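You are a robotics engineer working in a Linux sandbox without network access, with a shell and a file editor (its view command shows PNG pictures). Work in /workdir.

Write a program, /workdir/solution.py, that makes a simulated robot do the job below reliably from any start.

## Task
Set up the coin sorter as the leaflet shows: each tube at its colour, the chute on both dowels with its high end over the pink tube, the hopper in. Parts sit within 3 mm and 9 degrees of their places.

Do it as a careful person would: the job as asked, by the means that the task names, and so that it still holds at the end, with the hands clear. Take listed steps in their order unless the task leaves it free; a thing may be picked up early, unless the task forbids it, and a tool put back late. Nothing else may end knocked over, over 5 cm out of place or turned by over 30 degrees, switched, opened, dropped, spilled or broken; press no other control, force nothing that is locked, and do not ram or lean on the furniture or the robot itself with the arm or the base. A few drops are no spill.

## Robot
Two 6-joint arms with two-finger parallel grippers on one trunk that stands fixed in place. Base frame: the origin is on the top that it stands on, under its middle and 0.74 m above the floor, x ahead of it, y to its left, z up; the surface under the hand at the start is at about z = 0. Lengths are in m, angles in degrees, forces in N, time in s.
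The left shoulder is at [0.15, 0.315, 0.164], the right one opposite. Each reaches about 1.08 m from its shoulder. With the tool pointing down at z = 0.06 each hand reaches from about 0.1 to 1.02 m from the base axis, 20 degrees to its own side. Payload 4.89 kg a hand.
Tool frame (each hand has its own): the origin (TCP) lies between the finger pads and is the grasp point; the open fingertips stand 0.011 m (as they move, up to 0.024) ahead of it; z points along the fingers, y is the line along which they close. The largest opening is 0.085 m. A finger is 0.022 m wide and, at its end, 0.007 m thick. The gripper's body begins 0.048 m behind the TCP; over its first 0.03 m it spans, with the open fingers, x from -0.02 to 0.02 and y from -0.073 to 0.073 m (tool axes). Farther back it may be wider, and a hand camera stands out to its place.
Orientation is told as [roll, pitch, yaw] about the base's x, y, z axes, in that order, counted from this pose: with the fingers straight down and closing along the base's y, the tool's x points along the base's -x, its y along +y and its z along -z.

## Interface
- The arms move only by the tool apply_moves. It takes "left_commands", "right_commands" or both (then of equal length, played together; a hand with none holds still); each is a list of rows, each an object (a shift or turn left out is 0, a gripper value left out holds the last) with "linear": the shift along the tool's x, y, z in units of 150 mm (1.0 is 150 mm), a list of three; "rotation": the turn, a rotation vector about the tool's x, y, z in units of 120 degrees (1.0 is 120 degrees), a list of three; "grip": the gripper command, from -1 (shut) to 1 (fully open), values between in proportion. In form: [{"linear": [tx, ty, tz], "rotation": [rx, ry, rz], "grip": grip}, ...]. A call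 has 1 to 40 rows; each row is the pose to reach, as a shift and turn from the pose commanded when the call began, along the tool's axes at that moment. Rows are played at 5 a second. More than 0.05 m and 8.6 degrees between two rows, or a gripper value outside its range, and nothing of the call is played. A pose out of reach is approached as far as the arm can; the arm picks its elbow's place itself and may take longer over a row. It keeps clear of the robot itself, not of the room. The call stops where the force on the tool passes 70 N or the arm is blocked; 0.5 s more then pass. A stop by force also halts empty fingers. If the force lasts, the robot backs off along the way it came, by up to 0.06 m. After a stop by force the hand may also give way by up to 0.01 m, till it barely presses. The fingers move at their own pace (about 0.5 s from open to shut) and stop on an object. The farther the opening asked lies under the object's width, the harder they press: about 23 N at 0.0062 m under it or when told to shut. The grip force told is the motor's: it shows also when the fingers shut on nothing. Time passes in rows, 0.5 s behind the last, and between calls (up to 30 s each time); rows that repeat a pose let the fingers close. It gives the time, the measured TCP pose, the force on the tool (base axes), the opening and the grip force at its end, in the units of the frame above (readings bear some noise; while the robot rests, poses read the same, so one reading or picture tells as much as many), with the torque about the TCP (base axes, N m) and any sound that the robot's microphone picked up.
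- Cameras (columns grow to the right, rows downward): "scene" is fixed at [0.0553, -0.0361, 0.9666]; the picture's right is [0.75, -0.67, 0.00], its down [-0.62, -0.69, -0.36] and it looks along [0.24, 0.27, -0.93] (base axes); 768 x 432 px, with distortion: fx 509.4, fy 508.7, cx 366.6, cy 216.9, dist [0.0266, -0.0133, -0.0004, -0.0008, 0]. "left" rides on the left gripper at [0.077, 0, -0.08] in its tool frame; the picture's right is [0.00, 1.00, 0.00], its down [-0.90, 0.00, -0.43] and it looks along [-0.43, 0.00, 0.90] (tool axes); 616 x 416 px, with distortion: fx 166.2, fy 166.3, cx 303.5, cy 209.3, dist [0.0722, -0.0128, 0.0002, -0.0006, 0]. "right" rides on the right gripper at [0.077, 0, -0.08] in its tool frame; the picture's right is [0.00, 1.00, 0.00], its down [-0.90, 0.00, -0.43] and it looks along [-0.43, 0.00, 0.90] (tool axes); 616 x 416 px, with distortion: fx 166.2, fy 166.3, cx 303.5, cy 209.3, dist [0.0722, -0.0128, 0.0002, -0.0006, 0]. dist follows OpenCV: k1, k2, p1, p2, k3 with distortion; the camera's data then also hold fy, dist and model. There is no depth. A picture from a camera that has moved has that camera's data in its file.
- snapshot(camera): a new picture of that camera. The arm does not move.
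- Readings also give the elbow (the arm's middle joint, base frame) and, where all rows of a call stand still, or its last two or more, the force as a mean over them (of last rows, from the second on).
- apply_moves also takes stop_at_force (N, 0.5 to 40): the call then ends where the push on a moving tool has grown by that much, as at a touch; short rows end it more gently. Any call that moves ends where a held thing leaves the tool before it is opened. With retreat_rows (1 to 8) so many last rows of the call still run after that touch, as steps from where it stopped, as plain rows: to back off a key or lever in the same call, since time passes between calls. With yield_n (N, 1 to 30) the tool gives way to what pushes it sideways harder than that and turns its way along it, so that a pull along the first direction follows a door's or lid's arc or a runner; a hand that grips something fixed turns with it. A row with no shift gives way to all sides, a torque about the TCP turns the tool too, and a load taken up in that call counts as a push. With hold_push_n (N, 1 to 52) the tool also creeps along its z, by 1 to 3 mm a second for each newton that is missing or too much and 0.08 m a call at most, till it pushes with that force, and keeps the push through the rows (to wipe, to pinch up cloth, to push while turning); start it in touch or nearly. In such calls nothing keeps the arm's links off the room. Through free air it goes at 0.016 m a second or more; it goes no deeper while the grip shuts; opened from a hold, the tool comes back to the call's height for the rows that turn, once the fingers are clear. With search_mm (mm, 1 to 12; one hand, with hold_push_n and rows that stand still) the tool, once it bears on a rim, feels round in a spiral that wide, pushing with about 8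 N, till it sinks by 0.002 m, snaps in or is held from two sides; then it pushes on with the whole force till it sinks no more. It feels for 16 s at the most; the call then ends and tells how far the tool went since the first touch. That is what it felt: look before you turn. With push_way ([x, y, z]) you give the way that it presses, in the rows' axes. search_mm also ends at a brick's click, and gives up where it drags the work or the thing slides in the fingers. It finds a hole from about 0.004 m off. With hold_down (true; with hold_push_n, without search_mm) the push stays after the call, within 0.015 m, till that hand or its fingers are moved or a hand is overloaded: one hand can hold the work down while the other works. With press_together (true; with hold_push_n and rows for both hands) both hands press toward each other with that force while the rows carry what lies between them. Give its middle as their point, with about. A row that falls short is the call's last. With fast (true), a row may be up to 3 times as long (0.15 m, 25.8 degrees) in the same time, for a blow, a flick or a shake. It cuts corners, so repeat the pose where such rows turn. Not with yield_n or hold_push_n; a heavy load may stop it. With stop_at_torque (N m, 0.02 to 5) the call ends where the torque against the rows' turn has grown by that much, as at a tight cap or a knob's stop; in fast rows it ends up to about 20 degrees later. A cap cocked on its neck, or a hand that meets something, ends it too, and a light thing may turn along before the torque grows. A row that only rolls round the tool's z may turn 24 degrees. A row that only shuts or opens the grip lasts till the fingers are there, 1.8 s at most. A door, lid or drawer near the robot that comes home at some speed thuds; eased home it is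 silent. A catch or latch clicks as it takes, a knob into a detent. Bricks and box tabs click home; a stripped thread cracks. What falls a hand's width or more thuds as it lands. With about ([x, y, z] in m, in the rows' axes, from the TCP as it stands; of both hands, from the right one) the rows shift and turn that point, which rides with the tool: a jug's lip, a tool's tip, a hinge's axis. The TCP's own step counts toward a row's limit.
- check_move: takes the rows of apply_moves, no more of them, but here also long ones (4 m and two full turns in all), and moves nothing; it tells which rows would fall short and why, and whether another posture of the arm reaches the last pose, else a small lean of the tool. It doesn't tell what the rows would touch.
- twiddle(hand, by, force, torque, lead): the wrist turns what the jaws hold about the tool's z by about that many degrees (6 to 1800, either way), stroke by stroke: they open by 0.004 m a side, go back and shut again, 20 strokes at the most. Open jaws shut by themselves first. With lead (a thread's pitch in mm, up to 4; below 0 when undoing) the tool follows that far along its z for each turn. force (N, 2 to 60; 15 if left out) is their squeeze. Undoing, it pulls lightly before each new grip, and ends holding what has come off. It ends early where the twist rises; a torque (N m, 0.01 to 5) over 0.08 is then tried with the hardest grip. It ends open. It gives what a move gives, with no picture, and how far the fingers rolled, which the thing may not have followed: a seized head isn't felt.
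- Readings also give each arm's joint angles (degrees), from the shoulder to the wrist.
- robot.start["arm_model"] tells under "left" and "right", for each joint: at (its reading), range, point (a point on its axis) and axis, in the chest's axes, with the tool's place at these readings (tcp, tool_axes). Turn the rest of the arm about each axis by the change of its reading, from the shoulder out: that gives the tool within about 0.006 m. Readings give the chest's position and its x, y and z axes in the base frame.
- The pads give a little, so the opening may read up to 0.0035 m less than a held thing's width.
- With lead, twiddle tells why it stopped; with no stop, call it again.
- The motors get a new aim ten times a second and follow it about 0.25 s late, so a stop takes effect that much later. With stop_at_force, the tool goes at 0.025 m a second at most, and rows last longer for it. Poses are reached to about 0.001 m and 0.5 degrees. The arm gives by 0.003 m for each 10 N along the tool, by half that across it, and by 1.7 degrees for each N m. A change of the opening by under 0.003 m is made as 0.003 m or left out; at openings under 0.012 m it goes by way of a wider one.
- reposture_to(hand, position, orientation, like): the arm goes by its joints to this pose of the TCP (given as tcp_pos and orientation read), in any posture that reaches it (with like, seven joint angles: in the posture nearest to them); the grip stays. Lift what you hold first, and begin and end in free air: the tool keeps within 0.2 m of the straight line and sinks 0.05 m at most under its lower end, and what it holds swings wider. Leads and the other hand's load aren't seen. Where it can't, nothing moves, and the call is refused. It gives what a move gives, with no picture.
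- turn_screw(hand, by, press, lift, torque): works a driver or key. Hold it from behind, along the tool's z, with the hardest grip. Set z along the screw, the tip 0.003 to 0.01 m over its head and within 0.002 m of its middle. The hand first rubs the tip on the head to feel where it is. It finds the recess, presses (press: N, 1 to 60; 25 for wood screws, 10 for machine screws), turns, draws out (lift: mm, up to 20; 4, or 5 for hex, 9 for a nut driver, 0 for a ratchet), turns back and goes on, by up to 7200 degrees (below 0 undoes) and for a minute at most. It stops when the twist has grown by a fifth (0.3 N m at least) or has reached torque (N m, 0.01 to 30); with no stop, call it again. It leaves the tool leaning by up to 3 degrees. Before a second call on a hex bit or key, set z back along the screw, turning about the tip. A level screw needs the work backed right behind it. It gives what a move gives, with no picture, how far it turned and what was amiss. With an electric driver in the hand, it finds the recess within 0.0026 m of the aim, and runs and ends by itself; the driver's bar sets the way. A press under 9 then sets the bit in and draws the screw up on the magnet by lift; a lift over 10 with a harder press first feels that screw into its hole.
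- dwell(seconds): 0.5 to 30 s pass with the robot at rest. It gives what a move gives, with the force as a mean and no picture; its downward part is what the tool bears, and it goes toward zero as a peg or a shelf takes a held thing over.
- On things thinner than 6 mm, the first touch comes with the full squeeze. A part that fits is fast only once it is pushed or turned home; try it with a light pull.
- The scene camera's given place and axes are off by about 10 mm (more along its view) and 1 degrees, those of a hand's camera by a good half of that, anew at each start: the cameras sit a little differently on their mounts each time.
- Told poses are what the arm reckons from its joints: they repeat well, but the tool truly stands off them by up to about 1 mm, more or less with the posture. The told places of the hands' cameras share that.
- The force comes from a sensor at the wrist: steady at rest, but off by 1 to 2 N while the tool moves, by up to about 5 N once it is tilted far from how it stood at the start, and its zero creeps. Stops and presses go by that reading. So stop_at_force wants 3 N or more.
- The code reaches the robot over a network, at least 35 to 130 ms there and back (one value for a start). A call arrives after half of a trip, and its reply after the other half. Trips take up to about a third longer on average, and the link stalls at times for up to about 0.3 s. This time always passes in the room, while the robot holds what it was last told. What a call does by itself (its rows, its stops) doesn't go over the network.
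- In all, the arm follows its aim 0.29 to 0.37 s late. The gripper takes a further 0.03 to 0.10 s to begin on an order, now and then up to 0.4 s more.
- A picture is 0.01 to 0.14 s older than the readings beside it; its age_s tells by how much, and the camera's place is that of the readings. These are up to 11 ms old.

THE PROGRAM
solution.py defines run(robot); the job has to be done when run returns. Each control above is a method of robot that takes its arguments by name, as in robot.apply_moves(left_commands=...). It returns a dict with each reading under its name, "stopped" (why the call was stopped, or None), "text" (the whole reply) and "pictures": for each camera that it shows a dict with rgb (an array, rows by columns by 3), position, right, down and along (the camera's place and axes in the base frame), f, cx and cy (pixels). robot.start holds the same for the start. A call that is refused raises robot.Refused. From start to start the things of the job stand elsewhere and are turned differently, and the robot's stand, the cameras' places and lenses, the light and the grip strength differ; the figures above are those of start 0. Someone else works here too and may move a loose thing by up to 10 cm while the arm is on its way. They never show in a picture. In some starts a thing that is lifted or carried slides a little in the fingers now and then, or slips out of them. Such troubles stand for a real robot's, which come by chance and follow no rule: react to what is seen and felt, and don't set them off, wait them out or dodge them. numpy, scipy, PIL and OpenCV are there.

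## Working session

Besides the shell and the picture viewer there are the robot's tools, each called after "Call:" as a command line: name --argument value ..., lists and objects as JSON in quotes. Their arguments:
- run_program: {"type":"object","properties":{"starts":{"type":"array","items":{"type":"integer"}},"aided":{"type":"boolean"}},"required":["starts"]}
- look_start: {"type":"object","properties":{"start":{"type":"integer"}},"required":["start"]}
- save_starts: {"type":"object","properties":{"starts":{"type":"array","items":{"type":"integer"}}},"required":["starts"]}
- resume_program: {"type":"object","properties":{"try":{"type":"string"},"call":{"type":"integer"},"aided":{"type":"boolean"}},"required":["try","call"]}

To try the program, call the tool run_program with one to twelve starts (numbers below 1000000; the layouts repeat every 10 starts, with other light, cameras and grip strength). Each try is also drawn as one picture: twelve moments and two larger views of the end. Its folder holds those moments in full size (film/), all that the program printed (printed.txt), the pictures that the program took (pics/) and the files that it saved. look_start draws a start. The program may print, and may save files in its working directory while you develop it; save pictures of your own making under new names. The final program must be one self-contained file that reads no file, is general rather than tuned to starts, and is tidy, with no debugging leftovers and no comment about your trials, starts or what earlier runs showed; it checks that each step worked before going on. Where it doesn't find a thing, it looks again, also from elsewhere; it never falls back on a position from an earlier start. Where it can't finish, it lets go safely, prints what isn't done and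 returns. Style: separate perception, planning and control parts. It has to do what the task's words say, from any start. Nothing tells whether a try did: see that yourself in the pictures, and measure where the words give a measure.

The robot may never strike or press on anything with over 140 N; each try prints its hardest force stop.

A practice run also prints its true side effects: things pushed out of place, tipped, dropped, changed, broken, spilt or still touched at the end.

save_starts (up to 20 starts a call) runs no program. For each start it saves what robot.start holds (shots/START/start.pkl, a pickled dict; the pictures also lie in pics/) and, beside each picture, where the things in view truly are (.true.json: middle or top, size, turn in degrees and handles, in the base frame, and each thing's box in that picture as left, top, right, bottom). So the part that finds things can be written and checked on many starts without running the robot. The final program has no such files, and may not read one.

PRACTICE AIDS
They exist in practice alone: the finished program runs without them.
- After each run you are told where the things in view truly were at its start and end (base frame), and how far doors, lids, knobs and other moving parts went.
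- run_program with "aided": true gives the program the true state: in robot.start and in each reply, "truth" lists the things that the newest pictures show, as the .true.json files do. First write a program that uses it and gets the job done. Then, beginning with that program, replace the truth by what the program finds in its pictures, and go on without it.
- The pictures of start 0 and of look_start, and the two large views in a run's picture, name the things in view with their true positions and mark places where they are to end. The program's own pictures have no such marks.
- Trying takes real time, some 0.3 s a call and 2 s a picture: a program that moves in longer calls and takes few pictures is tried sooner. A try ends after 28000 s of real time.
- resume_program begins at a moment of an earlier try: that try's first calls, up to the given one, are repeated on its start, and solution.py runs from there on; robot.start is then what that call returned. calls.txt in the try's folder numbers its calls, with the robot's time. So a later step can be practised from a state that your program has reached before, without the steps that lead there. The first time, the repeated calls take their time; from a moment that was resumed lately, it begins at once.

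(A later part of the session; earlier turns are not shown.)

```bash
cd /workdir; cat src/c_perception.py
```

```text
# ======================================================================================
# Perception
# ======================================================================================

Sighting = namedtuple("Sighting", "pose colour support")

# How far a fit may leave its first guess: shifts and turns along the axes of its pivot.
STANDING = np.array([0.01, 0.01, 0.0004, 0.1, 0.1, 8.0])
LOOSE = np.array([0.01, 0.01, 0.004, 6.0, 6.0, 15.0])
PINCHED = np.array([0.006, 0.0005, 0.006, 0.4, 10.0, 0.4])
MOUNTING = np.array([0.006, 0.006, 0.009, 0.8, 0.8, 0.8])

# Colours as log(red / green) and log(blue / green): the palest and the deepest shade, and a spread.
SHADES = {"pink": ((0.36, 0.15), (0.78, 0.31), 0.075), "yellow": ((0.13, -0.48), (0.27, -1.35), 0.075),
          "green": ((-0.21, -0.14), (-0.58, -0.32), 0.08), "blue": ((-0.16, 0.17), (-0.52, 0.31), 0.06),
          "purple": ((0.14, 0.30), (0.36, 0.60), 0.08), "table": ((0.19, -0.09), (0.31, -0.21), 0.04),
          "wood": ((0.11, -0.18), (0.18, -0.27), 0.04), "card": ((0.26, -0.30), (0.42, -0.46), 0.05),
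          "grey": ((0.01, 0.02), (0.06, -0.03), 0.045), "print": ((0.48, 0.02), (0.68, 0.14), 0.1)}
NEUTRAL = 0.65
COMMONEST_SHADES = np.array([(0.265, -0.18), (0.15, -0.225), (0.055, -0.02)])
WORK_AREA = np.array([(-0.03, -0.45), (0.66, 0.98)])


def told_pose(picture):
    axes = np.column_stack([picture["right"], picture["down"], picture["along"]])
    return frame(Rotation.from_matrix(axes).as_matrix(), picture["position"])


def sample(image, pixels, method=cv2.INTER_LINEAR):
    """The image's values at an array of pixels with two leading axes."""
    return cv2.remap(image, pixels.astype(np.float32), None, method, borderMode=cv2.BORDER_REPLICATE)


def chroma_of(image):
    logs = np.log(image + 6)
    return logs[..., ::2] - logs[..., 1:2]


def likeness(chroma, palest, deepest, spread):
    span = np.subtract(deepest, palest, dtype=np.float32)
    offset = chroma - np.float32(palest)
    offset -= np.clip(offset @ span / (span @ span), 0, 1)[..., None] * span
    return np.exp(-0.5 * (offset[..., 0] ** 2 + offset[..., 1] ** 2) / spread ** 2)


class Camera:
    """What has been learnt about one hand's camera: how it truly sits, how sharp it is, and its colour cast."""

    def __init__(self):
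        self.correction, self.sharpness = np.eye(4), 1.0
        self.is_calibrated = False
        self.cast, self.colours_seen = None, 0

    def balance(self, image):
        """Finds the cast at which the pictures so far show most table top, light wood and white."""
        pixels = image[::4, ::4].reshape(-1, 3)
        chroma = chroma_of(pixels[(pixels.mean(1) > 45) & (pixels.max(1) < 245)])
        self.colours_seen += np.histogram2d(*chroma.T, 200, [(-0.8, 0.8)] * 2)[0]
        casts = grid(*[np.arange(-0.2, 0.2, 0.008)] * 2, 0)[:, :2]
        cells = ((casts[:, None] + COMMONEST_SHADES + 0.8) / 0.008).astype(int)
        density = cv2.GaussianBlur(self.colours_seen, (0, 0), 2)[cells[..., 0], cells[..., 1]]
        self.cast = tuple(casts[np.argmax(np.log(density + 1).sum(1))])


def tone_maps(image, cast):
    """One map for each colour: how well the pixels match it, from 0 to 255."""
    chroma, brightness = chroma_of(image) - np.float32(cast), image.mean(-1)
    lit = np.clip((brightness - 8) / 14, 0, 1)
    maps = {tone: lit * likeness(chroma, *SHADES[tone]) for tone in SHADES}
    maps["grey"] *= np.clip((brightness - 30) / 30, 0, 1)
    return np.array([np.uint8(255 * maps[tone]) for tone in TONES[:len(SHADES)]])


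class View:
    """One picture, with the geometry to project into it."""

    def __init__(self, picture, camera, opening, robot_solids=()):
        self.camera, self.opening, self.told = camera, opening, told_pose(picture)
        self.tool = self.told @ invert(CAMERA_MOUNT)
        self.image = cv2.GaussianBlur(picture["rgb"].astype(np.float32), (0, 0), 0.6)
        self.cast = self.maps = None
        if not camera.is_calibrated:
            camera.balance(self.image)
        self.lens = np.array([[picture["f"], 0, picture["cx"]], [0, picture["fy"], picture["cy"]], [0, 0, 1]])
        self.distortion = np.array(picture["dist"], float)
        self.robot_solids = [solid.at(self.tool) for solid in gripper_solids(round(opening, 3))] + list(robot_solids)

    @property
    def pose(self):
        return self.told @ self.camera.correction

    @property
    def eye(self):
        return place_of(self.pose)

    def project(self, points):
        """Pixels of the points, and whether they fall inside the picture."""
        x, y, z = np.moveaxis((points - self.eye) @ self.pose[:3, :3], -1, 0)
        x, y = x / np.maximum(z, 0.01), y / np.maximum(z, 0.01)
        square = np.minimum(x * x + y * y, 5.5)
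        k1, k2, p1, p2, _ = self.distortion
        scale = 1 + square * (k1 + k2 * square) + 2 * (p1 * y + p2 * x)
        u = self.lens[0, 0] * (x * scale + p2 * square) + self.lens[0, 2]
        v = self.lens[1, 1] * (y * scale + p1 * square) + self.lens[1, 2]
        height, width = self.image.shape[:2]
        return np.stack([u, v], -1), (z > 0.02) & (u > 2) & (u < width - 3) & (v > 2) & (v < height - 3)

    def rays(self, pixels):
        flat = cv2.undistortPoints(np.asarray(pixels, float).reshape(-1, 1, 2), self.lens, self.distortion)[:, 0]
        return unit(np.c_[flat, np.ones(len(flat))]) @ self.pose[:3, :3].T

    @cached_property
    def robot_depth(self):
        """How far each ray goes before it meets the robot, for every third pixel."""
        rows, columns = np.mgrid[1:self.image.shape[0] + 1:3, 1:self.image.shape[1] + 1:3]
        rays = self.rays(np.stack([columns, rows], -1))
        depth = np.full(len(rays), np.inf)
        for solid in self.robot_solids:
            toward = solid.corners - self.eye
            near = rays @ unit(toward.mean(0)) > min((unit(toward) @ unit(toward.mean(0))).min(), 1) - 0.03
            depth[near] = np.minimum(depth[near], solid.entry(self.eye, rays[near], 0.002))
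        return depth.reshape(rows.shape)

    def locate(self, points):
        """Pixels of the points, and whether they are in the picture and not behind the robot."""
        pixels, inside = self.project(points)
        cells = (pixels * inside[..., None] + 0.5).astype(int) // 3
        return pixels, inside & (length(points - self.eye) < self.robot_depth[cells[..., 1], cells[..., 0]])

    @property
    def tones(self):
        if self.cast != self.camera.cast:
            self.cast, self.maps = self.camera.cast, tone_maps(self.image, self.camera.cast)
        return self.maps

    def shows(self, tones, threshold):
        """The mask of the pixels that match one of the colours."""
        return self.tones[[TONES.index(tone) for tone in tones]].max(0) > 255 * threshold


def find_edges(view, pixels, normals, tones, reach):
    """For each pixel, the offset along its normal of the likeliest edge, and how clear that is."""
    steps = np.arange(-np.ceil(reach.max()) - 2.5, np.ceil(reach.max()) + 2.6, 0.5)
    track = pixels[:, None] + steps[:, None] * normals[:, None]
    sideways = normals[:, None, ::-1] * (1, -1)
    profile = sum(sample(view.image, track + side * sideways, cv2.INTER_CUBIC) for side in (-1, 0, 1)) / 3
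    light = profile.mean(-1)
    response = length(profile[:, 4:-2] - profile[:, 2:-4]) / np.sqrt(3)
    ridge = tones == TONES.index("ridge")
    response[ridge] = np.minimum(light[:, 3:-3] - light[:, 6:], light[:, 3:-3] - light[:, :-6])[ridge] * 0.2
    response[ridge] += (0.8 * light[:, 3:-3] - 0.4 * (light[:, 6:] + light[:, :-6]))[ridge]
    clarity = np.clip(response / (3 + 0.07 * light[:, 3:-3]) - 0.4, 0, 1.5)
    for tone in set(tones) - {TONES.index("any"), TONES.index("ridge")}:
        if TONES[tone] in SHADES:
            values = sample(view.tones[tone], track[tones == tone]) / 255
        else:
            values = np.log(np.abs(light[tones == tone]) + 12) * (1 if TONES[tone] == "light" else -1)
        clarity[tones == tone] *= np.clip(0.25 + 5 * (values[:, 6:] - values[:, :-6]), 0, 1)
    before, here, after = response[:, :-2], response[:, 1:-1], response[:, 2:]
    offsets = steps[4:-4] + 0.25 * (before - after) / np.minimum(before - 2 * here + after, -1e-6)
    clarity = clarity[:, 1:-1] * (here >= before) * (here > after) * (np.abs(offsets) < 1.3 * reach[:, None])
    best = np.arange(len(pixels)), np.argmax(clarity * np.exp(-np.square(steps[4:-4] / reach[:, None])), 1)
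    return offsets[best], np.minimum(clarity[best], 1)


def edge_errors(shape, pose, view, others, reach):
    """Visible outline points, the gradient of their offset in pixels, that offset and its weight."""
    pose = shape.facing(pose, view.eye)
    eye = carry(invert(pose), view.eye)
    edges = shape.outline(eye)
    points, along, inward, tones = moved_edges(pose, edges)
    pixels, seen = view.locate(points)
    seen &= ~hidden(shape.walls, eye, edges.points + 0.002 * unit(eye - edges.points), -0.0002)
    seen &= ~hidden(others, view.eye, points + 0.004 * unit(view.eye - points), 0.0005)
    if seen.sum() < 4:
        return None
    points, along, inward, tones, pixels = (values[seen] for values in (points, along, inward, tones, pixels))
    slopes = (view.project(points[:, None] + 1e-5 * np.eye(3))[0] - pixels[:, None]) / 1e-5
    normals = unit(np.einsum("nij,ni->nj", slopes, along))[:, ::-1] * (1, -1)
    gradients = np.einsum("nij,nj->ni", slopes, normals)
    flip = np.where(dot(gradients, inward) < 0, -1, 1)[:, None]
    reach = np.clip(reach * length(gradients), 1.3, 12)
    offsets, clarity = find_edges(view, pixels, normals * flip, tones, reach)
    return points, gradients * flip, offsets, clarity / (1 + np.square(3 * offsets / reach))


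def leverage(pivot, points, gradients):
    """How offsets change with a small shift and turn of the points about the pivot."""
    points, gradients = carry(invert(pivot), points), gradients @ pivot[:3, :3]
    return np.c_[gradients, np.radians(np.cross(points, gradients))]


def fit(shape, pose, views, slack, others=(), pivot=None, reach=0.006, calibrate=False):
    """Moves a pose till the shape's outline lies on the pictures' edges.

    Gives the pose and the share of the outline that was found. With `calibrate` the camera's
    place on the hand is fitted along with it.
    """
    pivot = shift(*carry(pose, shape.middle)) if pivot is None else pivot
    camera, total, support = views[0].camera, np.zeros(6), 0.0
    for scale in (1, 0.8, 0.6, 0.4, 0.25, 0.15, 0.1, 0.1):
        measured = [(view, edge_errors(shape, pose, view, others, scale * reach)) for view in views]
        measured = [(view, *errors) for view, errors in measured if errors]
        if not measured:
            return pose, 0.0
        rates = np.vstack([np.c_[leverage(pivot, points, gradients), -leverage(view.pose, points, gradients)]
                           for view, points, gradients, _, _ in measured])
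        offsets, weights = (np.concatenate([entry[i] for entry in measured]) for i in (3, 4))
        stiffness = np.r_[slack, MOUNTING * (1 if calibrate else 1e-4)] ** -2.0
        pull = stiffness * np.r_[total, step_of(camera.correction) * calibrate]
        weighted = rates.T * weights / (0.5 + scale) ** 2
        step = np.linalg.solve(weighted @ rates + np.diag(stiffness), weighted @ offsets - pull)
        pose, total = pivot @ motion(step[:6]) @ invert(pivot) @ pose, total + step[:6]
        support = weights.sum() / (len(weights) + 8) / np.mean([view.camera.sharpness for view in views])
        if calibrate:
            camera.correction = camera.correction @ motion(step[6:])
    return pose, support


def colour_match(shape, poses, views, others=(), doubt=0.3):
    """For each pose, how well the pictures show the shape's colours there and not around it.

    A coloured patch that no picture shows counts as a match of `doubt`.
    """
    if len(poses) > 1200:
        return np.concatenate([colour_match(shape, half, views, others, doubt) for half in np.array_split(poses, 2)])
    points = np.vstack([patch.points for patch in shape.patches])
    member = np.repeat(np.eye(len(shape.patches)), [len(patch.points) for patch in shape.patches], 0)
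    tones, wanted, weights = np.array([(TONES.index(p.tone), p.wanted, p.weight) for p in shape.patches]).T
    hits, counts = np.zeros((2, len(poses), len(weights)))
    for view in views:
        facing = shape.facing(poses, view.eye)
        places = carry(facing, points)
        pixels, seen = view.locate(places)
        seen &= ~hidden(others, view.eye, places + 0.004 * unit(view.eye - places))
        eyes = carry(invert(facing), view.eye[None])
        seen &= ~hidden(shape.walls, eyes, points + 0.002 * unit(eyes - points), -0.0003)
        columns, rows = np.moveaxis((pixels * seen[..., None] + 0.5).astype(int), -1, 0)
        trust = seen * np.minimum(0.35 / length(places - view.eye), 1.5) ** 2
        hits += (trust * view.tones[(member @ tones).astype(int), rows, columns]) @ member / 255
        counts += trust @ member
    shares = (np.where(wanted, hits, counts - hits) + 0.2 * np.where(wanted, doubt, 0.75)) / (counts + 0.2)
    return np.exp(np.log(0.05 + 0.95 * shares) @ weights / weights.sum())


def room_round(points, solids):
    """How far points are from the nearest of the solids."""
    return np.min([np.full(points.shape[:-1], np.inf)] + [solid.distance(points) for solid in solids], 0)


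def guesses(shape, views, others, area, rests, props, random):
    """Poses in the area that put one of the shape's coloured spots on a pixel of that colour.

    They are poses of rest or, if props are given, tilted ones at any height at which those could hold them up.
    """
    askew = bool(props)
    patches = [patch for patch in shape.patches if patch.wanted and patch.weight >= 0.4]
    count = (5000 if shape.is_round else 16000) * (1 + askew) // (len(views) * len(patches))
    poses = []
    for view, patch in product(views, patches):
        mask = np.float32(view.shows([patch.tone], 0.45))
        if not mask.any():
            continue
        chances = 1 / np.sqrt(cv2.blur(mask, (31, 31))[mask > 0])
        rays = view.rays(random.choice(np.argwhere(mask)[:, ::-1], (6 + 12 * askew) * count, p=chances / chances.sum()))
        tilts = motion(random.normal(size=(len(rays), 6)) * (0, 0, 0, 22, 22, 0) * askew)
        spun = turn(UP, random.uniform(0, 360, len(rays))) @ tilts @ random.choice(rests, len(rays))
        spots = np.einsum("nij,nj->ni", spun[:, :3, :3], random.choice(patch.points, len(rays))) + place_of(spun)
        heights = random.triangular(0, 0.02, 0.26, len(rays)) if askew else spots[:, 2]
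        places = view.eye + rays * ((heights - view.eye[2]) / np.minimum(rays[:, 2], -1e-3))[:, None]
        placed = frame(position=places - spots) @ spun
        middles = carry(placed, shape.middle[None])[:, 0]
        usable = np.all((middles[:, :2] > area[0]) & (middles[:, :2] < area[1]), 1) & (heights < view.eye[2])
        placed, places, middles = placed[usable], places[usable], middles[usable]
        lowest = carry(placed, shape.body[0].corners)[..., 2].min(1)
        if askew:
            usable = (lowest > -0.008) & (room_round(middles, props) < 0.7 * shape.radius_round + 0.01)
        else:
            usable = (room_round(middles * (1, 1, 0), others) < 0.001) == (lowest > 0.002)
        usable[usable] = ~hidden(others, view.eye, places[usable] + 0.004 * UP)
        agreeing = votes(views, places[usable], others, lambda other: other.shows([patch.tone], 0.3))[0]
        poses += list(placed[usable][np.argsort(-agreeing * askew, kind="stable")[:count]])
    return np.array(poses)


def distinct(shape, poses, scores, count, cell):
    """The best poses, no two of which put the shape's two ends into the same cells."""
    order = np.argsort(-scores)
    ends = (0.06 * UP, 0 * UP) if shape.is_round else (0.05 * AHEAD, -0.05 * AHEAD)
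    cells = carry(poses[order], ends).reshape(len(poses), -1) // cell
    return poses[order[np.sort(np.unique(cells, axis=0, return_index=True)[1])[:count]]]


def scattered(shape, poses, count, spreads, random):
    """Each pose, followed by random neighbours of it that make up the count."""
    poses = np.repeat(poses, count, 0)
    steps = random.normal(size=(len(poses), 6)) * spreads
    steps[::count] = 0
    pivots = frame(position=carry(poses, shape.middle[None])[:, 0])
    return pivots @ motion(steps) @ invert(pivots) @ poses


def search(shape, views, others, area, rests, props=()):
    """The best sighting of a thing that rests somewhere in the area or, if props are given, leans on those; or None."""
    random, askew = np.random.default_rng(2), bool(props)
    poses = guesses(shape, views, others, area, np.array(rests), props, random)
    if len(poses) == 0:
        return None
    freedom = np.outer((1, 60 / length(shape.skin).max()), (1, 1, 1)).ravel() * (1, 1, askew, askew, askew, 1)
    freedom[3:5] *= 2
    for spread, kept in ((0.008, 120), (0.006, 80), (0.004, 60), (0.003, 40), (0.002, 40), (0.001, 30)):
        poses = distinct(shape, poses, colour_match(shape, poses, views), kept, 0.02)
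        poses = scattered(shape, poses, 1200 // kept, spread * freedom, random)
    poses = distinct(shape, poses, colour_match(shape, poses, views), 30, 0.02)
    poses = distinct(shape, poses, colour_match(shape, poses, views, others), 20 if askew else 8, 0.02)
    if not askew:
        return max((sight(shape, pose, views, others, STANDING) for pose in poses), key=merit)
    for kept in (4, 2, 1):
        sightings = [sight(shape, pose, views, others, LOOSE) for pose in poses]
        sightings = sorted(sightings, key=merit, reverse=True)[:kept]
        poses = scattered(shape, np.array([sighting.pose for sighting in sightings]), 16 // kept, 0.005 * freedom, random)
    skin = carry(sightings[0].pose, shape.skin)
    return sightings[0] if skin[:, 2].min() > -0.004 and room_round(skin, others).min() < 0.004 else None


def sight(shape, pose, views, others, slack, pivot=None, reach=0.005):
    pose, support = fit(shape, pose, views, slack, others, pivot, reach)
    return Sighting(pose, colour_match(shape, pose[None], views, others, NEUTRAL)[0], support)


def merit(sighting):
    return sighting.colour * (0.3 + sighting.support) if sighting else 0.0


def around(place, reach=0.13):
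    return place[:2] + np.c_[[-reach, reach]]


def exposure(shape, pose, view, others):
    """The share of the thing that a picture could show, less for a thing that is far off."""
    points = carry(pose, shape.skin[::max(len(shape.skin) // 60, 1)])
    seen = view.locate(points)[1] & ~hidden(others, view.eye, points + 0.004 * unit(view.eye - points))
    return np.mean(seen * np.minimum(0.3 / length(points - view.eye), 1) ** 2)


def votes(views, points, others, mask_of):
    """For each point, in how many views it falls on the mask, and how many show it at all."""
    hits, counts = np.zeros((2, *points.shape[:-1]))
    for view in views:
        pixels, seen = view.locate(points)
        seen[seen] = ~hidden(others, view.eye, points[seen], 0.005)
        columns, rows = np.moveaxis((pixels * seen[..., None] + 0.5).astype(int), -1, 0)
        hits, counts = hits + seen * mask_of(view)[rows, columns], counts + seen
    return hits, counts


def find_clutter(views, known):
    """Tall columns round upright, coloured things that are no part of the job."""
    def coloured(view):
        return cv2.dilate(np.uint8(view.shows(COLOURS, 0.4)), np.ones((5, 5)))

    feet = grid(*(np.arange(low, high, 0.01) for low, high in WORK_AREA.T), 0)
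    hits, counts = votes(views, feet[:, None] + grid(0, 0, np.linspace(0.055, 0.115, 5)), known, coloured)
    feet = feet[np.all((hits >= 2) & (hits > 0.75 * counts), 1) & (room_round(feet + 0.05 * UP, known) > 0.03)]
    cells = np.unique(feet[:, :2] // 0.08, axis=0, return_inverse=True)[1]
    rims = np.vstack([ring(0.018, 0, 8), ring(0.018, 0.24, 8)])[:, None]
    return [Solid(*(feet[cells == cell] + rims)) for cell in set(cells) if np.sum(cells == cell) > 1]


def find_bare_spots(views, known):
    """Places with nothing but table top and known things all round them."""
    spots = grid(*(np.arange(low + 0.1, high, 0.03) for low, high in WORK_AREA.T), 0)
    around = np.vstack([ring(0.02, 0, 8), ring(0.045, 0, 16), ring(0, 0, 1)])
    hits, counts = votes(views, spots[:, None] + around, known, lambda view: view.shows(("table", "grey"), 0.13))
    covered = room_round(spots[:, None] + around, known) < 0.025
    return spots[np.all((hits > 0.6 * counts) | covered, 1)]


class Tracker:
    """Keeps the scene in step with what the hands' cameras show."""

    CONVINCING, PROMISING = 0.36, 0.27

    def __init__(self, scene):
        self.scene = scene

    def others(self, shape):
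        return self.scene.solids(shape)

    def find(self, shape, views, area=WORK_AREA, fallen=False, bar=CONVINCING, screens=()):
        """Searches the views for a thing, leaving out what lies behind the screens; tells whether it was found."""
        others = self.scene.solids(*self.scene.riders(shape)) + list(screens)
        kinds = [shape.stands, shape.falls] if fallen and shape.falls else [shape.stands]
        best = max((search(shape, views, others, area, rests) for rests in kinds), key=merit)
        if shape in self.scene.poses:
            best = max(sight(shape, self.scene.poses[shape], views, others, STANDING), best, key=merit)
        if len(kinds) > 1 and len(views) > 1:
            props = self.scene.solids(LEAFLET, *self.scene.riders(shape))
            leaning = max((search(shape, views, others, area, rests, props) for rests in kinds), key=merit)
            best = leaning if merit(leaning) > max(1.1 * merit(best) + 0.04, bar + 0.07) else best
        if merit(best) > bar:
            self.scene.put(shape, best.pose)
        return merit(best) > bar

    def confirm(self, shape, views):
        """Refines the pose of a thing that should be in the views, following it if it was moved."""
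        sighting = sight(shape, self.scene.poses[shape], views, self.others(shape), STANDING)
        area, bar = around(self.scene.middle(shape)), max(merit(sighting) + 0.08, self.CONVINCING)
        if merit(sighting) < self.CONVINCING + 0.06 and self.find(shape, views, area, True, bar):
            return True
        if merit(sighting) > self.CONVINCING:
            self.scene.put(shape, sighting.pose)
        return merit(sighting) > self.CONVINCING

    def watch(self, view, *left_out):
        """Follows loose things that the view shows to have left their places."""
        for shape, pose in list(self.scene.poses.items()):
            if shape in left_out or shape in self.scene.seated or exposure(shape, pose, view, self.others(shape)) < 0.5:
                continue
            if colour_match(shape, pose[None], [view], self.others(shape), NEUTRAL)[0] < 0.45:
                self.find(shape, [view], around(self.scene.middle(shape)), True, 0.45)

    def calibrate(self, views):
        """Fits the camera's place on the hand to views of the base; tells whether they all agree."""
        camera, others = views[0].camera, self.others(BASE)
        sightings = [search(BASE, [view], others, around(self.scene.middle(BASE)), BASE.stands) for view in views]
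        found = [(sighting, view) for sighting, view in zip(sightings, views) if merit(sighting) > self.CONVINCING]
        if len(found) < 3:
            return False
        rates = np.vstack([np.c_[np.eye(2), -view.told[:2, :2]] for _, view in found] + [0.1 * np.eye(4)[2:]])
        places = np.concatenate([sighting.pose[:2, 3] for sighting, _ in found] + [(0, 0)])
        place, offset = np.split(np.linalg.lstsq(rates, places)[0], 2)
        camera.correction = shift(*offset)
        pose = frame(max(sightings, key=merit).pose[:3, :3], (*place, 0))
        for _ in range(2):
            pose = fit(BASE, pose, views, STANDING * (1, 1, 2, 1, 1, 1), others, reach=0.008, calibrate=True)[0]
        supports = [fit(BASE, pose, [view], STANDING / 100, others)[1] for view in views]
        camera.is_calibrated = min(supports) > 0.3
        if camera.is_calibrated:
            camera.sharpness = min(np.mean(supports) / 0.72, 1)
            self.scene.put(BASE, pose)
        else:
            camera.correction = np.eye(4)
        return camera.is_calibrated

    def held(self, load, view):
        """The load as it now sits in the fingers, where it may have slid down or swung."""
        part, tool = load.shape.gripped(view.opening), view.tool
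        kept = sight(part, tool @ load.pose, [view], (), PINCHED / 1000, tool)
        best = sight(part, kept.pose, [view], (), PINCHED, tool, 0.003)
        if best.support < 0.45:
            sweep = np.degrees(0.008 / np.abs(carry(load.pose, part.skin)).max())
            slid = [shift(z=-drop) @ tool @ turn(LEFT, sweep * steps) @ load.pose
                    for drop, steps in product((0, 0.005, 0.01, 0.016, 0.023), range(-5, 6))]
            far = max((sight(part, pose, [view], (), PINCHED, tool) for pose in slid), key=merit)
            best = far if far.support > best.support + 0.12 else best
        has_slid = best.support > kept.support + 0.1 and merit(best) > self.CONVINCING
        self.scene.poses[load.shape] = (best if has_slid else kept).pose
        return load._replace(pose=invert(tool) @ self.scene.poses[load.shape])

    def sits(self, part, views):
        """Whether the views show the part in its seat."""
        sighting = views and sight(part, self.scene.seat(part), views, self.others(part), STANDING)
        return merit(sighting) > self.CONVINCING and self.scene.is_at_seat(part, sighting.pose)
```

```bash
cd /workdir; cat src/d_planning.py
```

```text
# ======================================================================================
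# Planning
# ======================================================================================

HOVER = 0.065
SURVEY_HEIGHT = 0.30
ROOMY = 0.03
SEAT_TILT, MAX_TILT = 32, 55
TABLE = Solid.box((-0.3, 1.2), both(1.2), (-0.05, 0))
MAST = [Solid.rod((0, 0, 0), (0, 0, 0.07), 0.058), Solid.box((-0.13, 0.078), both(0.03), (0.06, 0.105)),
        Solid.rod((-0.015, 0, 0.1), (-0.155, 0, 0.8), 0.028)]

# The room's walls are not looked for: the arms stay this side of the work's far edge and of their own feet.
FENCE = [Solid.box((0.68, 1.2), both(1.2), (0, 1.2)), Solid.box(both(1.2), (-1.2, -0.57), (0, 1.2))]

Load = namedtuple("Load", "shape pose width")
Transfer = namedtuple("Transfer", "cost arm load pick place to_seat")


class Arm:
    """Kinematics of one arm in its elbow-up posture.

    The joints are: heading, shoulder, elbow, wrist pitch, wrist swing and tool roll.
    """

    UPPER, FORE, WRIST, OFFSET, HAND = 0.425, 0.392, 0.100, 0.134, 0.242
    LOW, HIGH = np.array([[-168, -92, 14, -62, 25, -173], [168, 109, 158, 269, 155, 173]])
    GIRTHS = np.array([0.08, 0.052, 0.06, 0.06, 0.072, 0.065, 0.045])
    BEADS = (3, 9, 3, 9, 3, 3, 3)

    def __init__(self, side, shoulder):
        self.side, self.shoulder = side, np.asarray(shoulder, float)
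        self.sign = 1 if side == "right" else -1
        self.foot = Solid.rod(self.shoulder * (1, 1, 0), self.shoulder + 0.05 * UP, 0.075)
        self.radii = np.repeat(self.GIRTHS, self.BEADS)
        self.parked = np.array([6, -10, 80, 70, 90, 0.0] if side == "right" else [-110, -38, 104, 66, 90, 0.0])

    def plane(self, heading):
        forward = carry(turn(UP, heading), AHEAD[None])[:, 0]
        return forward, self.sign * np.cross(UP, forward)

    def solve(self, poses):
        """Joint angles for tool poses; rows of NaN where a pose is out of reach."""
        x, z = poses[:, :3, 0], poses[:, :3, 2]
        wrist = place_of(poses) - self.HAND * z - self.shoulder
        aside = np.arcsin(np.minimum(self.OFFSET / length(wrist[:, :2]), 1))
        heading = wrap(bearing(wrist) - self.sign * np.degrees(aside))
        forward, lateral = self.plane(heading)
        slope = np.arctan2(-dot(z, forward), -z[:, 2]) + np.pi / 2
        link = np.sin(slope)[:, None] * forward + np.cos(slope)[:, None] * UP
        out, high = dot(wrist - self.WRIST * link, forward), (wrist - self.WRIST * link)[:, 2]
        cosine = (out ** 2 + high ** 2 - self.UPPER ** 2 - self.FORE ** 2) / (2 * self.UPPER * self.FORE)
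        elbow = np.arccos(np.clip(cosine, -1, 1))
        lift = np.arctan2(out, high) - np.arctan2(self.FORE * np.sin(elbow), self.UPPER + self.FORE * np.cos(elbow))
        roll = np.arctan2(dot(np.cross(x, link), z), -dot(link, x))
        joints = np.c_[heading, np.degrees([lift, elbow, lift + elbow + np.pi / 2 - slope]).T,
                       angle_between(z, lateral), np.degrees(roll)]
        joints[np.any((joints < self.LOW) | (joints > self.HIGH), 1) | (aside > 1.2)] = np.nan
        return joints

    def chain(self, joints):
        """The corner points of the arm and the tool's pose for rows of joint angles."""
        forward, lateral = self.plane(joints[:, 0])
        lift, elbow, pitch, sway, roll = np.radians(joints[:, 1:].T)[..., None]

        def leaning(angle):
            return np.sin(angle) * forward + np.cos(angle) * UP

        link = leaning(lift + elbow - pitch + np.pi / 2)
        z = np.cos(sway) * lateral + np.sin(sway) * leaning(lift + elbow - pitch + np.pi)
        x = -np.cos(roll) * link - np.sin(roll) * np.cross(z, link)
        aside = self.OFFSET * lateral
        steps = [self.shoulder + 0 * z, aside, self.UPPER * leaning(lift), -aside, self.FORE * leaning(lift + elbow),
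                 aside, self.WRIST * link, 0.06 * z]
        corners = np.cumsum(np.stack(steps, 1), 1)
        return corners, frame(np.stack([x, np.cross(z, x), z], -1), corners[:, 6] + self.HAND * z)

    def solids(self, joints):
        corners, tool = self.chain(joints[None])
        links = [Solid.rod(a, b + radius * unit(b - a), radius) for a, b, radius in zip(corners[0], corners[0, 1:], self.GIRTHS)]
        return [self.foot] + links, tool[0]

    def clearance(self, joints, points, obstacles):
        """The least room, up to ROOMY, that the arm and points on its tool have on a way."""
        if np.isnan(joints).any():
            return -np.inf
        corners, tool = self.chain(joints)
        beads = np.concatenate([np.linspace(corners[:, i], corners[:, i + 1], count + 1, axis=1)[:, 1:]
                                for i, count in enumerate(self.BEADS)], 1)
        hand = carry(tool, points)
        own = length(hand[:, ::12, None] - beads[:, None, :9]) - self.radii[:9]
        room = min(ROOMY, own.min() - 0.01, self.foot.distance(hand[:, ::3]).min())
        for cloud, radii in ((hand.reshape(-1, 3), 0.0), (beads.reshape(-1, 3), np.tile(self.radii, len(joints)))):
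            radii = np.broadcast_to(radii, len(cloud))
            x, y, z = cloud.T.copy()
            for solid in obstacles:
                low, high = solid.corners.min(0) - room - radii.max(), solid.corners.max(0) + room + radii.max()
                near = (z < high[2]) & (x > low[0]) & (x < high[0]) & (y > low[1]) & (y < high[1])
                if near.any():
                    room = min(room, (solid.distance(cloud[near]) - radii[near]).min())
                if room < 0:
                    return room
        return room


def raised(pose, height):
    return shift(z=height) @ pose


def withdrawn(pose, distance):
    """The tool pose drawn up as steeply as fingers can be that have a thing between them."""
    closing = pose[..., :3, 1]
    return frame(position=np.asarray(distance)[..., None] * unit(UP - closing * closing[..., 2:])) @ pose


def cheapest(options, count=None):
    """The feasible ones of options that begin with their cost, in its order."""
    return sorted((option for option in options if np.isfinite(option[0])), key=lambda option: option[0])[:count]


def opening_for(width):
    return round(width + 0.011, 3)


class Planner:
    """Finds ways and grasps for one arm at a time, the other one being parked."""

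    def __init__(self, scene, arms):
        self.scene, self.arms = scene, arms
        self.random = np.random.default_rng(1)
        self.setbacks = []
        self.fixed = {}
        for arm, other in (arms, arms[::-1]):
            links, tool = other.solids(other.parked)
            self.fixed[arm] = [Solid.rod((0, 0, 0.02), (0, 0, -0.2), 0.09).at(tool)] + links + MAST + FENCE

    def obstacles(self, arm, *left_out):
        return self.fixed[arm] + self.scene.solids(*left_out) + self.scene.clutter

    def is_roomy(self, arm, pose):
        return arm.clearance(arm.solve(pose[None]), gripper_skin(FULL_OPENING), self.obstacles(arm)) > 0.022

    def routes(self, arm, start, goal, opening, load=None, floor=0.0):
        """Free ways between two tool poses, as lists of poses: up, across and down, lowest first."""
        points = gripper_skin(round(opening, 3))
        if load:
            points = np.vstack([points, carry(load.pose, load.shape.skin)])
        obstacles = self.obstacles(arm, load.shape if load else None) + [TABLE]
        pitch = 0.028 if load else 0.042
        ends = [arm.clearance(arm.solve(pose[None]), points, obstacles) for pose in (start, goal)]
        if ends[1] < 0 or np.isinf(ends[0]):
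            return
        lowest = max(floor, min(start[2, 3], goal[2, 3]))
        for margin, rise in product((0.02, 0.006), (0, 0.025, 0.05, 0.08, 0.12, 0.17, 0.23, 0.3)):
            first, last = (self.highest(arm, pose, lowest + rise) for pose in (start, goal))
            knots = arm.solve(np.array([first, last]))
            legs = [(straight(start, first, 0.015), ends[0]), (straight(last, goal, 0.015), ends[1])]
            if any(arm.clearance(arm.solve(leg), points, obstacles) < min(0.008, room) - 0.002 for leg, room in legs):
                continue
            room = min(margin, *(arm.clearance(knot[None], points, obstacles) for knot in knots))
            if room < max(min(margin, *ends), 0.003):
                continue
            for vias in self.detours(arm, knots):
                joints = np.vstack([self.sweep(arm, a, b, pitch) for a, b in zip(vias, vias[1:])])
                checks = (joints[2:-3:4], margin), (joints[2:-3], margin), (joints[:2], room), (joints[-3:], room)
                if all(arm.clearance(part, points, obstacles) >= least - 0.002 for part, least in checks if len(part)):
                    yield np.concatenate([straight(start, first, pitch), [first], arm.chain(joints)[1], [last],
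                                          straight(last, goal, pitch)])

    @staticmethod
    def highest(arm, pose, height):
        """The pose raised to the height, or as far toward it as the arm reaches."""
        poses = raised(pose, np.linspace(0, max(height - pose[2, 3], 0), 12))
        return poses[max(np.cumprod(~np.isnan(arm.solve(poses)[:, 0])).sum() - 1, 0)]

    def detours(self, arm, knots):
        """The direct way, ways that swing round last or first, and ways that do their turning over some place near by."""
        yield knots
        for turned, rest in (knots, knots[::-1]):
            yield np.array([knots[0], np.r_[turned[0], rest[1:]], knots[1]])
        tools = arm.chain(knots)[1]
        for _ in range(10):
            share = self.random.uniform(0.1, 0.9)
            place = place_of(tools[0] * (1 - share) + tools[1] * share) + self.random.normal(0, 0.07, 3)
            place[2] = self.random.uniform(*sorted(tools[:, 2, 3]))
            vias = np.repeat(arm.solve((shift(*place) @ TOOL_DOWN)[None]), 2, 0)
            vias[:, 5] = knots[:, 5] + self.random.uniform(0, 0.5, 2) * (knots[::-1, 5] - knots[:, 5])
            if not np.isnan(vias).any():
                yield np.vstack([knots[0], vias, knots[1]])

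    @staticmethod
    def sweep(arm, a, b, pitch):
        """Evenly spaced joint angles after a, close enough together to be played as rows."""
        poses = arm.chain(np.linspace(a, b, 30))[1]
        shifts, turns = gap(poses[:-1], poses[1:])
        count = int(np.ceil(29 * max(shifts.max() / pitch, turns.max() / 7, np.abs(b - a).max() / 232, 0.01)))
        return np.linspace(a, b, count + 1)[1:]

    @staticmethod
    def equivalents(part, pose):
        """The poses that look the same as this one; among those of a lying part, y is level in two."""
        if not part.is_round:
            return pose[None]
        if abs(pose[2, 2]) < 0.99:
            pose = part.facing(pose, place_of(pose) + UP)
        return pose @ turn(UP, np.arange(0, 360, 15))

    def best_stance(self, arm, load, pose, max_tilt=MAX_TILT, roll=None):
        """The cheapest tool pose for holding a part at a pose, with its cost.

        A round part is best left unspun or, if a wrist roll is given, spun to suit that.
        """
        tools = self.equivalents(load.shape, pose) @ invert(load.pose)
        spins = wrap(np.arange(len(tools)) * 360 / len(tools))
        allowed = (180 - tilt_of(tools) < max_tilt) & (np.abs(tools[:, 2, 1]) < (0.3 if load.shape.is_round else 1))
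        if not allowed.any():
            return np.inf, None
        tools, spins = tools[allowed], spins[allowed]
        joints = np.stack([arm.solve(withdrawn(tools, height)) for height in np.linspace(0, HOVER, 4)], 1)
        costs = (180 - tilt_of(tools)) / 12 + np.abs(spins if roll is None else joints[:, 0, 5] - roll) / 180
        costs += np.maximum(np.abs(joints[:, 0, 5]) - 150, 0) / 20 + np.maximum(joints[:, 0, 2] - 150, 0) / 8
        for setback in self.setbacks:
            distances, angles = gap(setback, tools)
            costs += 3 * (distances < 0.01) * (angles < 25)
        best, obstacles = (np.inf, None), self.obstacles(arm, load.shape)
        for i in sorted(np.flatnonzero(~np.isnan(joints).any((1, 2))), key=costs.__getitem__):
            if costs[i] >= best[0]:
                break
            if carry(tools[i], gripper_skin(round(load.width, 3)))[:, 2].min() > 0:
                room = arm.clearance(joints[i], gripper_skin(opening_for(load.width)), obstacles)
                cost = costs[i] + 2 * (1 - room / ROOMY) ** 2 + 4 * max(1 - room / 0.008, 0)
                if room > 0.001 and cost < best[0]:
                    best = cost, tools[i]
        return best

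    def can_descend(self, arm, load, pick):
        joints = arm.solve(withdrawn(pick, np.linspace(0, HOVER, 4)))
        return arm.clearance(joints, gripper_skin(opening_for(load.width)), self.obstacles(arm, load.shape)) > 0

    def free_places(self, part, rests, near, count=12):
        """Poses in which the part would rest on bare table with room round it, the nearest first."""
        headings = np.arange(0, 1 if part.is_round and tilt_of(rests[0]) < 1 else 360, 45)
        spun = np.vstack([turn(UP, headings) @ shift(*-carry(rest, part.middle) * (1, 1, 0)) @ rest for rest in rests])
        solids = self.scene.solids(part) + self.scene.clutter + MAST + [arm.foot for arm in self.arms]
        spots, taken, poses = self.scene.spots, [], []
        for spot in spots[np.argsort(length(spots - near))]:
            if len(taken) == count or any(length(spot - other) < 0.05 for other in taken):
                continue
            points = carry(shift(*spot) @ spun, part.skin[::7])
            room = np.min([solid.distance(points).min(1) for solid in solids], 0)
            overhang = length(points[:, :, None, :2] - spots[:, :2]).min(2).max(1)
            fitting = spun[(room > 0.03) & (overhang < 0.05)]
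            taken += [spot] * min(len(fitting), 1)
            poses += list(shift(*spot) @ fitting)
        return poses

    def resting_places(self, arm, load, tool):
        """Poses on bare table at which a held part can be put down, standing if that can be done."""
        for rests in (load.shape.stands[:1], load.shape.lays):
            stances = [self.best_stance(arm, load, pose, MAX_TILT + 5) for pose in self.free_places(load.shape, rests, place_of(tool))]
            yield from (place @ load.pose for _, place in cheapest(stances, 5))

    @staticmethod
    def over(part, pose, pick):
        """The pose over a pick at which the fingers are clear of the part, wherever that may have been pushed."""
        near = withdrawn(pick, HOVER)
        return raised(near, max(carry(pose, part.skin)[:, 2].max() + 0.035 - near[2, 3], 0))

    def moves(self, part, arms):
        """Transfers for the part, best first: to its seat, else to a place from which it can be taken there.

        The search goes back from the seat: before it the part may be stood up, and before that laid in the open.
        """
        source = self.scene.poses[part]
        holds = [(arm, Load(part, invert(hold.pose), hold.width)) for arm in arms for hold in part.grasps]
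        takeable = {i for i, hold in enumerate(holds) if self.best_stance(*hold, source)[1] is not None}

        def endings_at(goals, max_tilt):
            stances = [(onward, i, *self.best_stance(*hold, pose, max_tilt)) for onward, pose in goals for i, hold in enumerate(holds)]
            return cheapest([(onward + cost, i, place) for onward, i, cost, place in stances])

        def transfers(endings, to_seat):
            for cost, i, place in [ending for ending in endings if ending[1] in takeable][:10]:
                arm, load = holds[i]
                more, pick = self.best_stance(arm, load, source, roll=arm.solve(place[None])[0, 5])
                yield Transfer(cost + more + 0.8 * arms.index(arm), arm, load, pick, place, to_seat)

        def cost_from(pose, endings):
            onward = {i: cost for cost, i, _ in endings[::-1]}
            is_source = gap(pose, source)[0] < 0.03 and angle_between(pose[:3, 2], source[:3, 2]) < 30
            return min((cost + self.best_stance(*holds[i], pose)[0] for i, cost in onward.items() if not is_source), default=np.inf)

        endings = endings_at([(0.0, self.scene.seat(part))], SEAT_TILT)
        yield from cheapest(transfers(endings, True), 6)
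        for rests in (part.stands[:1], part.lays):
            stops = [(cost_from(pose, endings), pose) for pose in self.free_places(part, rests, place_of(source))]
            endings = endings_at(cheapest(stops, 16), MAX_TILT)
            yield from cheapest(transfers(endings, False), 6)


def viewpoint(place, height, heading, aside=0.0):
    """The upright tool pose whose camera looks along a heading at a place, from some way aside."""
    return shift(place[0], place[1], height) @ turn(UP, heading) @ shift(0.07 - aside) @ TOOL_DOWN


def viewpoints(place, heights, headings=(0, 90, -90, 180), aside=0.0):
    return [viewpoint(place, height, heading, aside) for height in heights for heading in headings]


def overviews(side, number):
    """One of three sets of views over the table, from a height at which nothing stands in the way."""
    across = (-0.03, 0.13, 0.29) if side == "right" else (0.65, 0.45, 0.2)
    ahead, heading = ((0.24, 0), (0.36, 60), (0.36, -60))[number]
    return [[viewpoint((x, y), SURVEY_HEIGHT, heading) for x in (ahead, ahead + 0.06)] for y in across]


def surroundings(place):
    """Views of the table in front of a place and to either side of it."""
    return [viewpoints(place[:2] + offset, (0.2, SURVEY_HEIGHT))
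            for offset in ((-0.05, 0.24), (-0.2, 0.12), (-0.2, -0.05), (-0.12, -0.24))]


def lookouts(near):
    """Batches of high views: round a place, from two sides, and then of the whole table."""
    places = grid(np.arange(0.1, 0.6, 0.17), np.arange(-0.3, 0.9, 0.17), 0)[:, :2]
    places = [*(near + ring(0.08, 0, 3)[:, :2]), *sorted(places, key=lambda place: length(place - near))]
    return [[viewpoints(place, (SURVEY_HEIGHT,), headings, 0.04) for place in batch]
            for batch, headings in product((places[:7], places[7:]), ((0, 90, -90, 180), (180, -90, 90, 0)))]


def glances(place, radius=0.035):
    """Close, slanting views of a place from three sides, which keep a radius round it free."""
    heights = max(place[2], 0.02) + radius + np.array([0.065, 0.115, 0.185])
    return [viewpoints(place, heights, headings, 0.08) for headings in ((0, 30, -30), (110, 80, 150), (-110, -80, -150, 180))]


def side_views(base):
    """Two views of the base's long side, which show the tubes under the chute."""
    across = wrap(bearing(base[:, 1]) + np.array([0, 180]))
    across = across[np.argsort(np.abs(across))]
    return [[viewpoint(carry(base, x * AHEAD), height, heading, aside)
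             for heading, aside, height in product(across, (0.16, 0.12, 0.2), (0.17, 0.26))] for x in both(0.06)]


def calibration_poses(base):
    """Views of the base from all sides; each comes with higher ones to fall back on."""
    stances = [(0.06, 0, 0, 0.14), (-0.06, 180, 0, 0.14), (0, 90, 0, 0.15), (0, -90, 0, 0.15), (0, 0, 30, 0.17), (0, 180, 30, 0.17)]
    return [[base @ shift(x, 0, z + rise) @ turn(UP, heading) @ turn(LEFT, -pitch) @ TOOL_DOWN for rise in (0, 0.04, 0.08)]
            for x, heading, pitch, z in stances]
```

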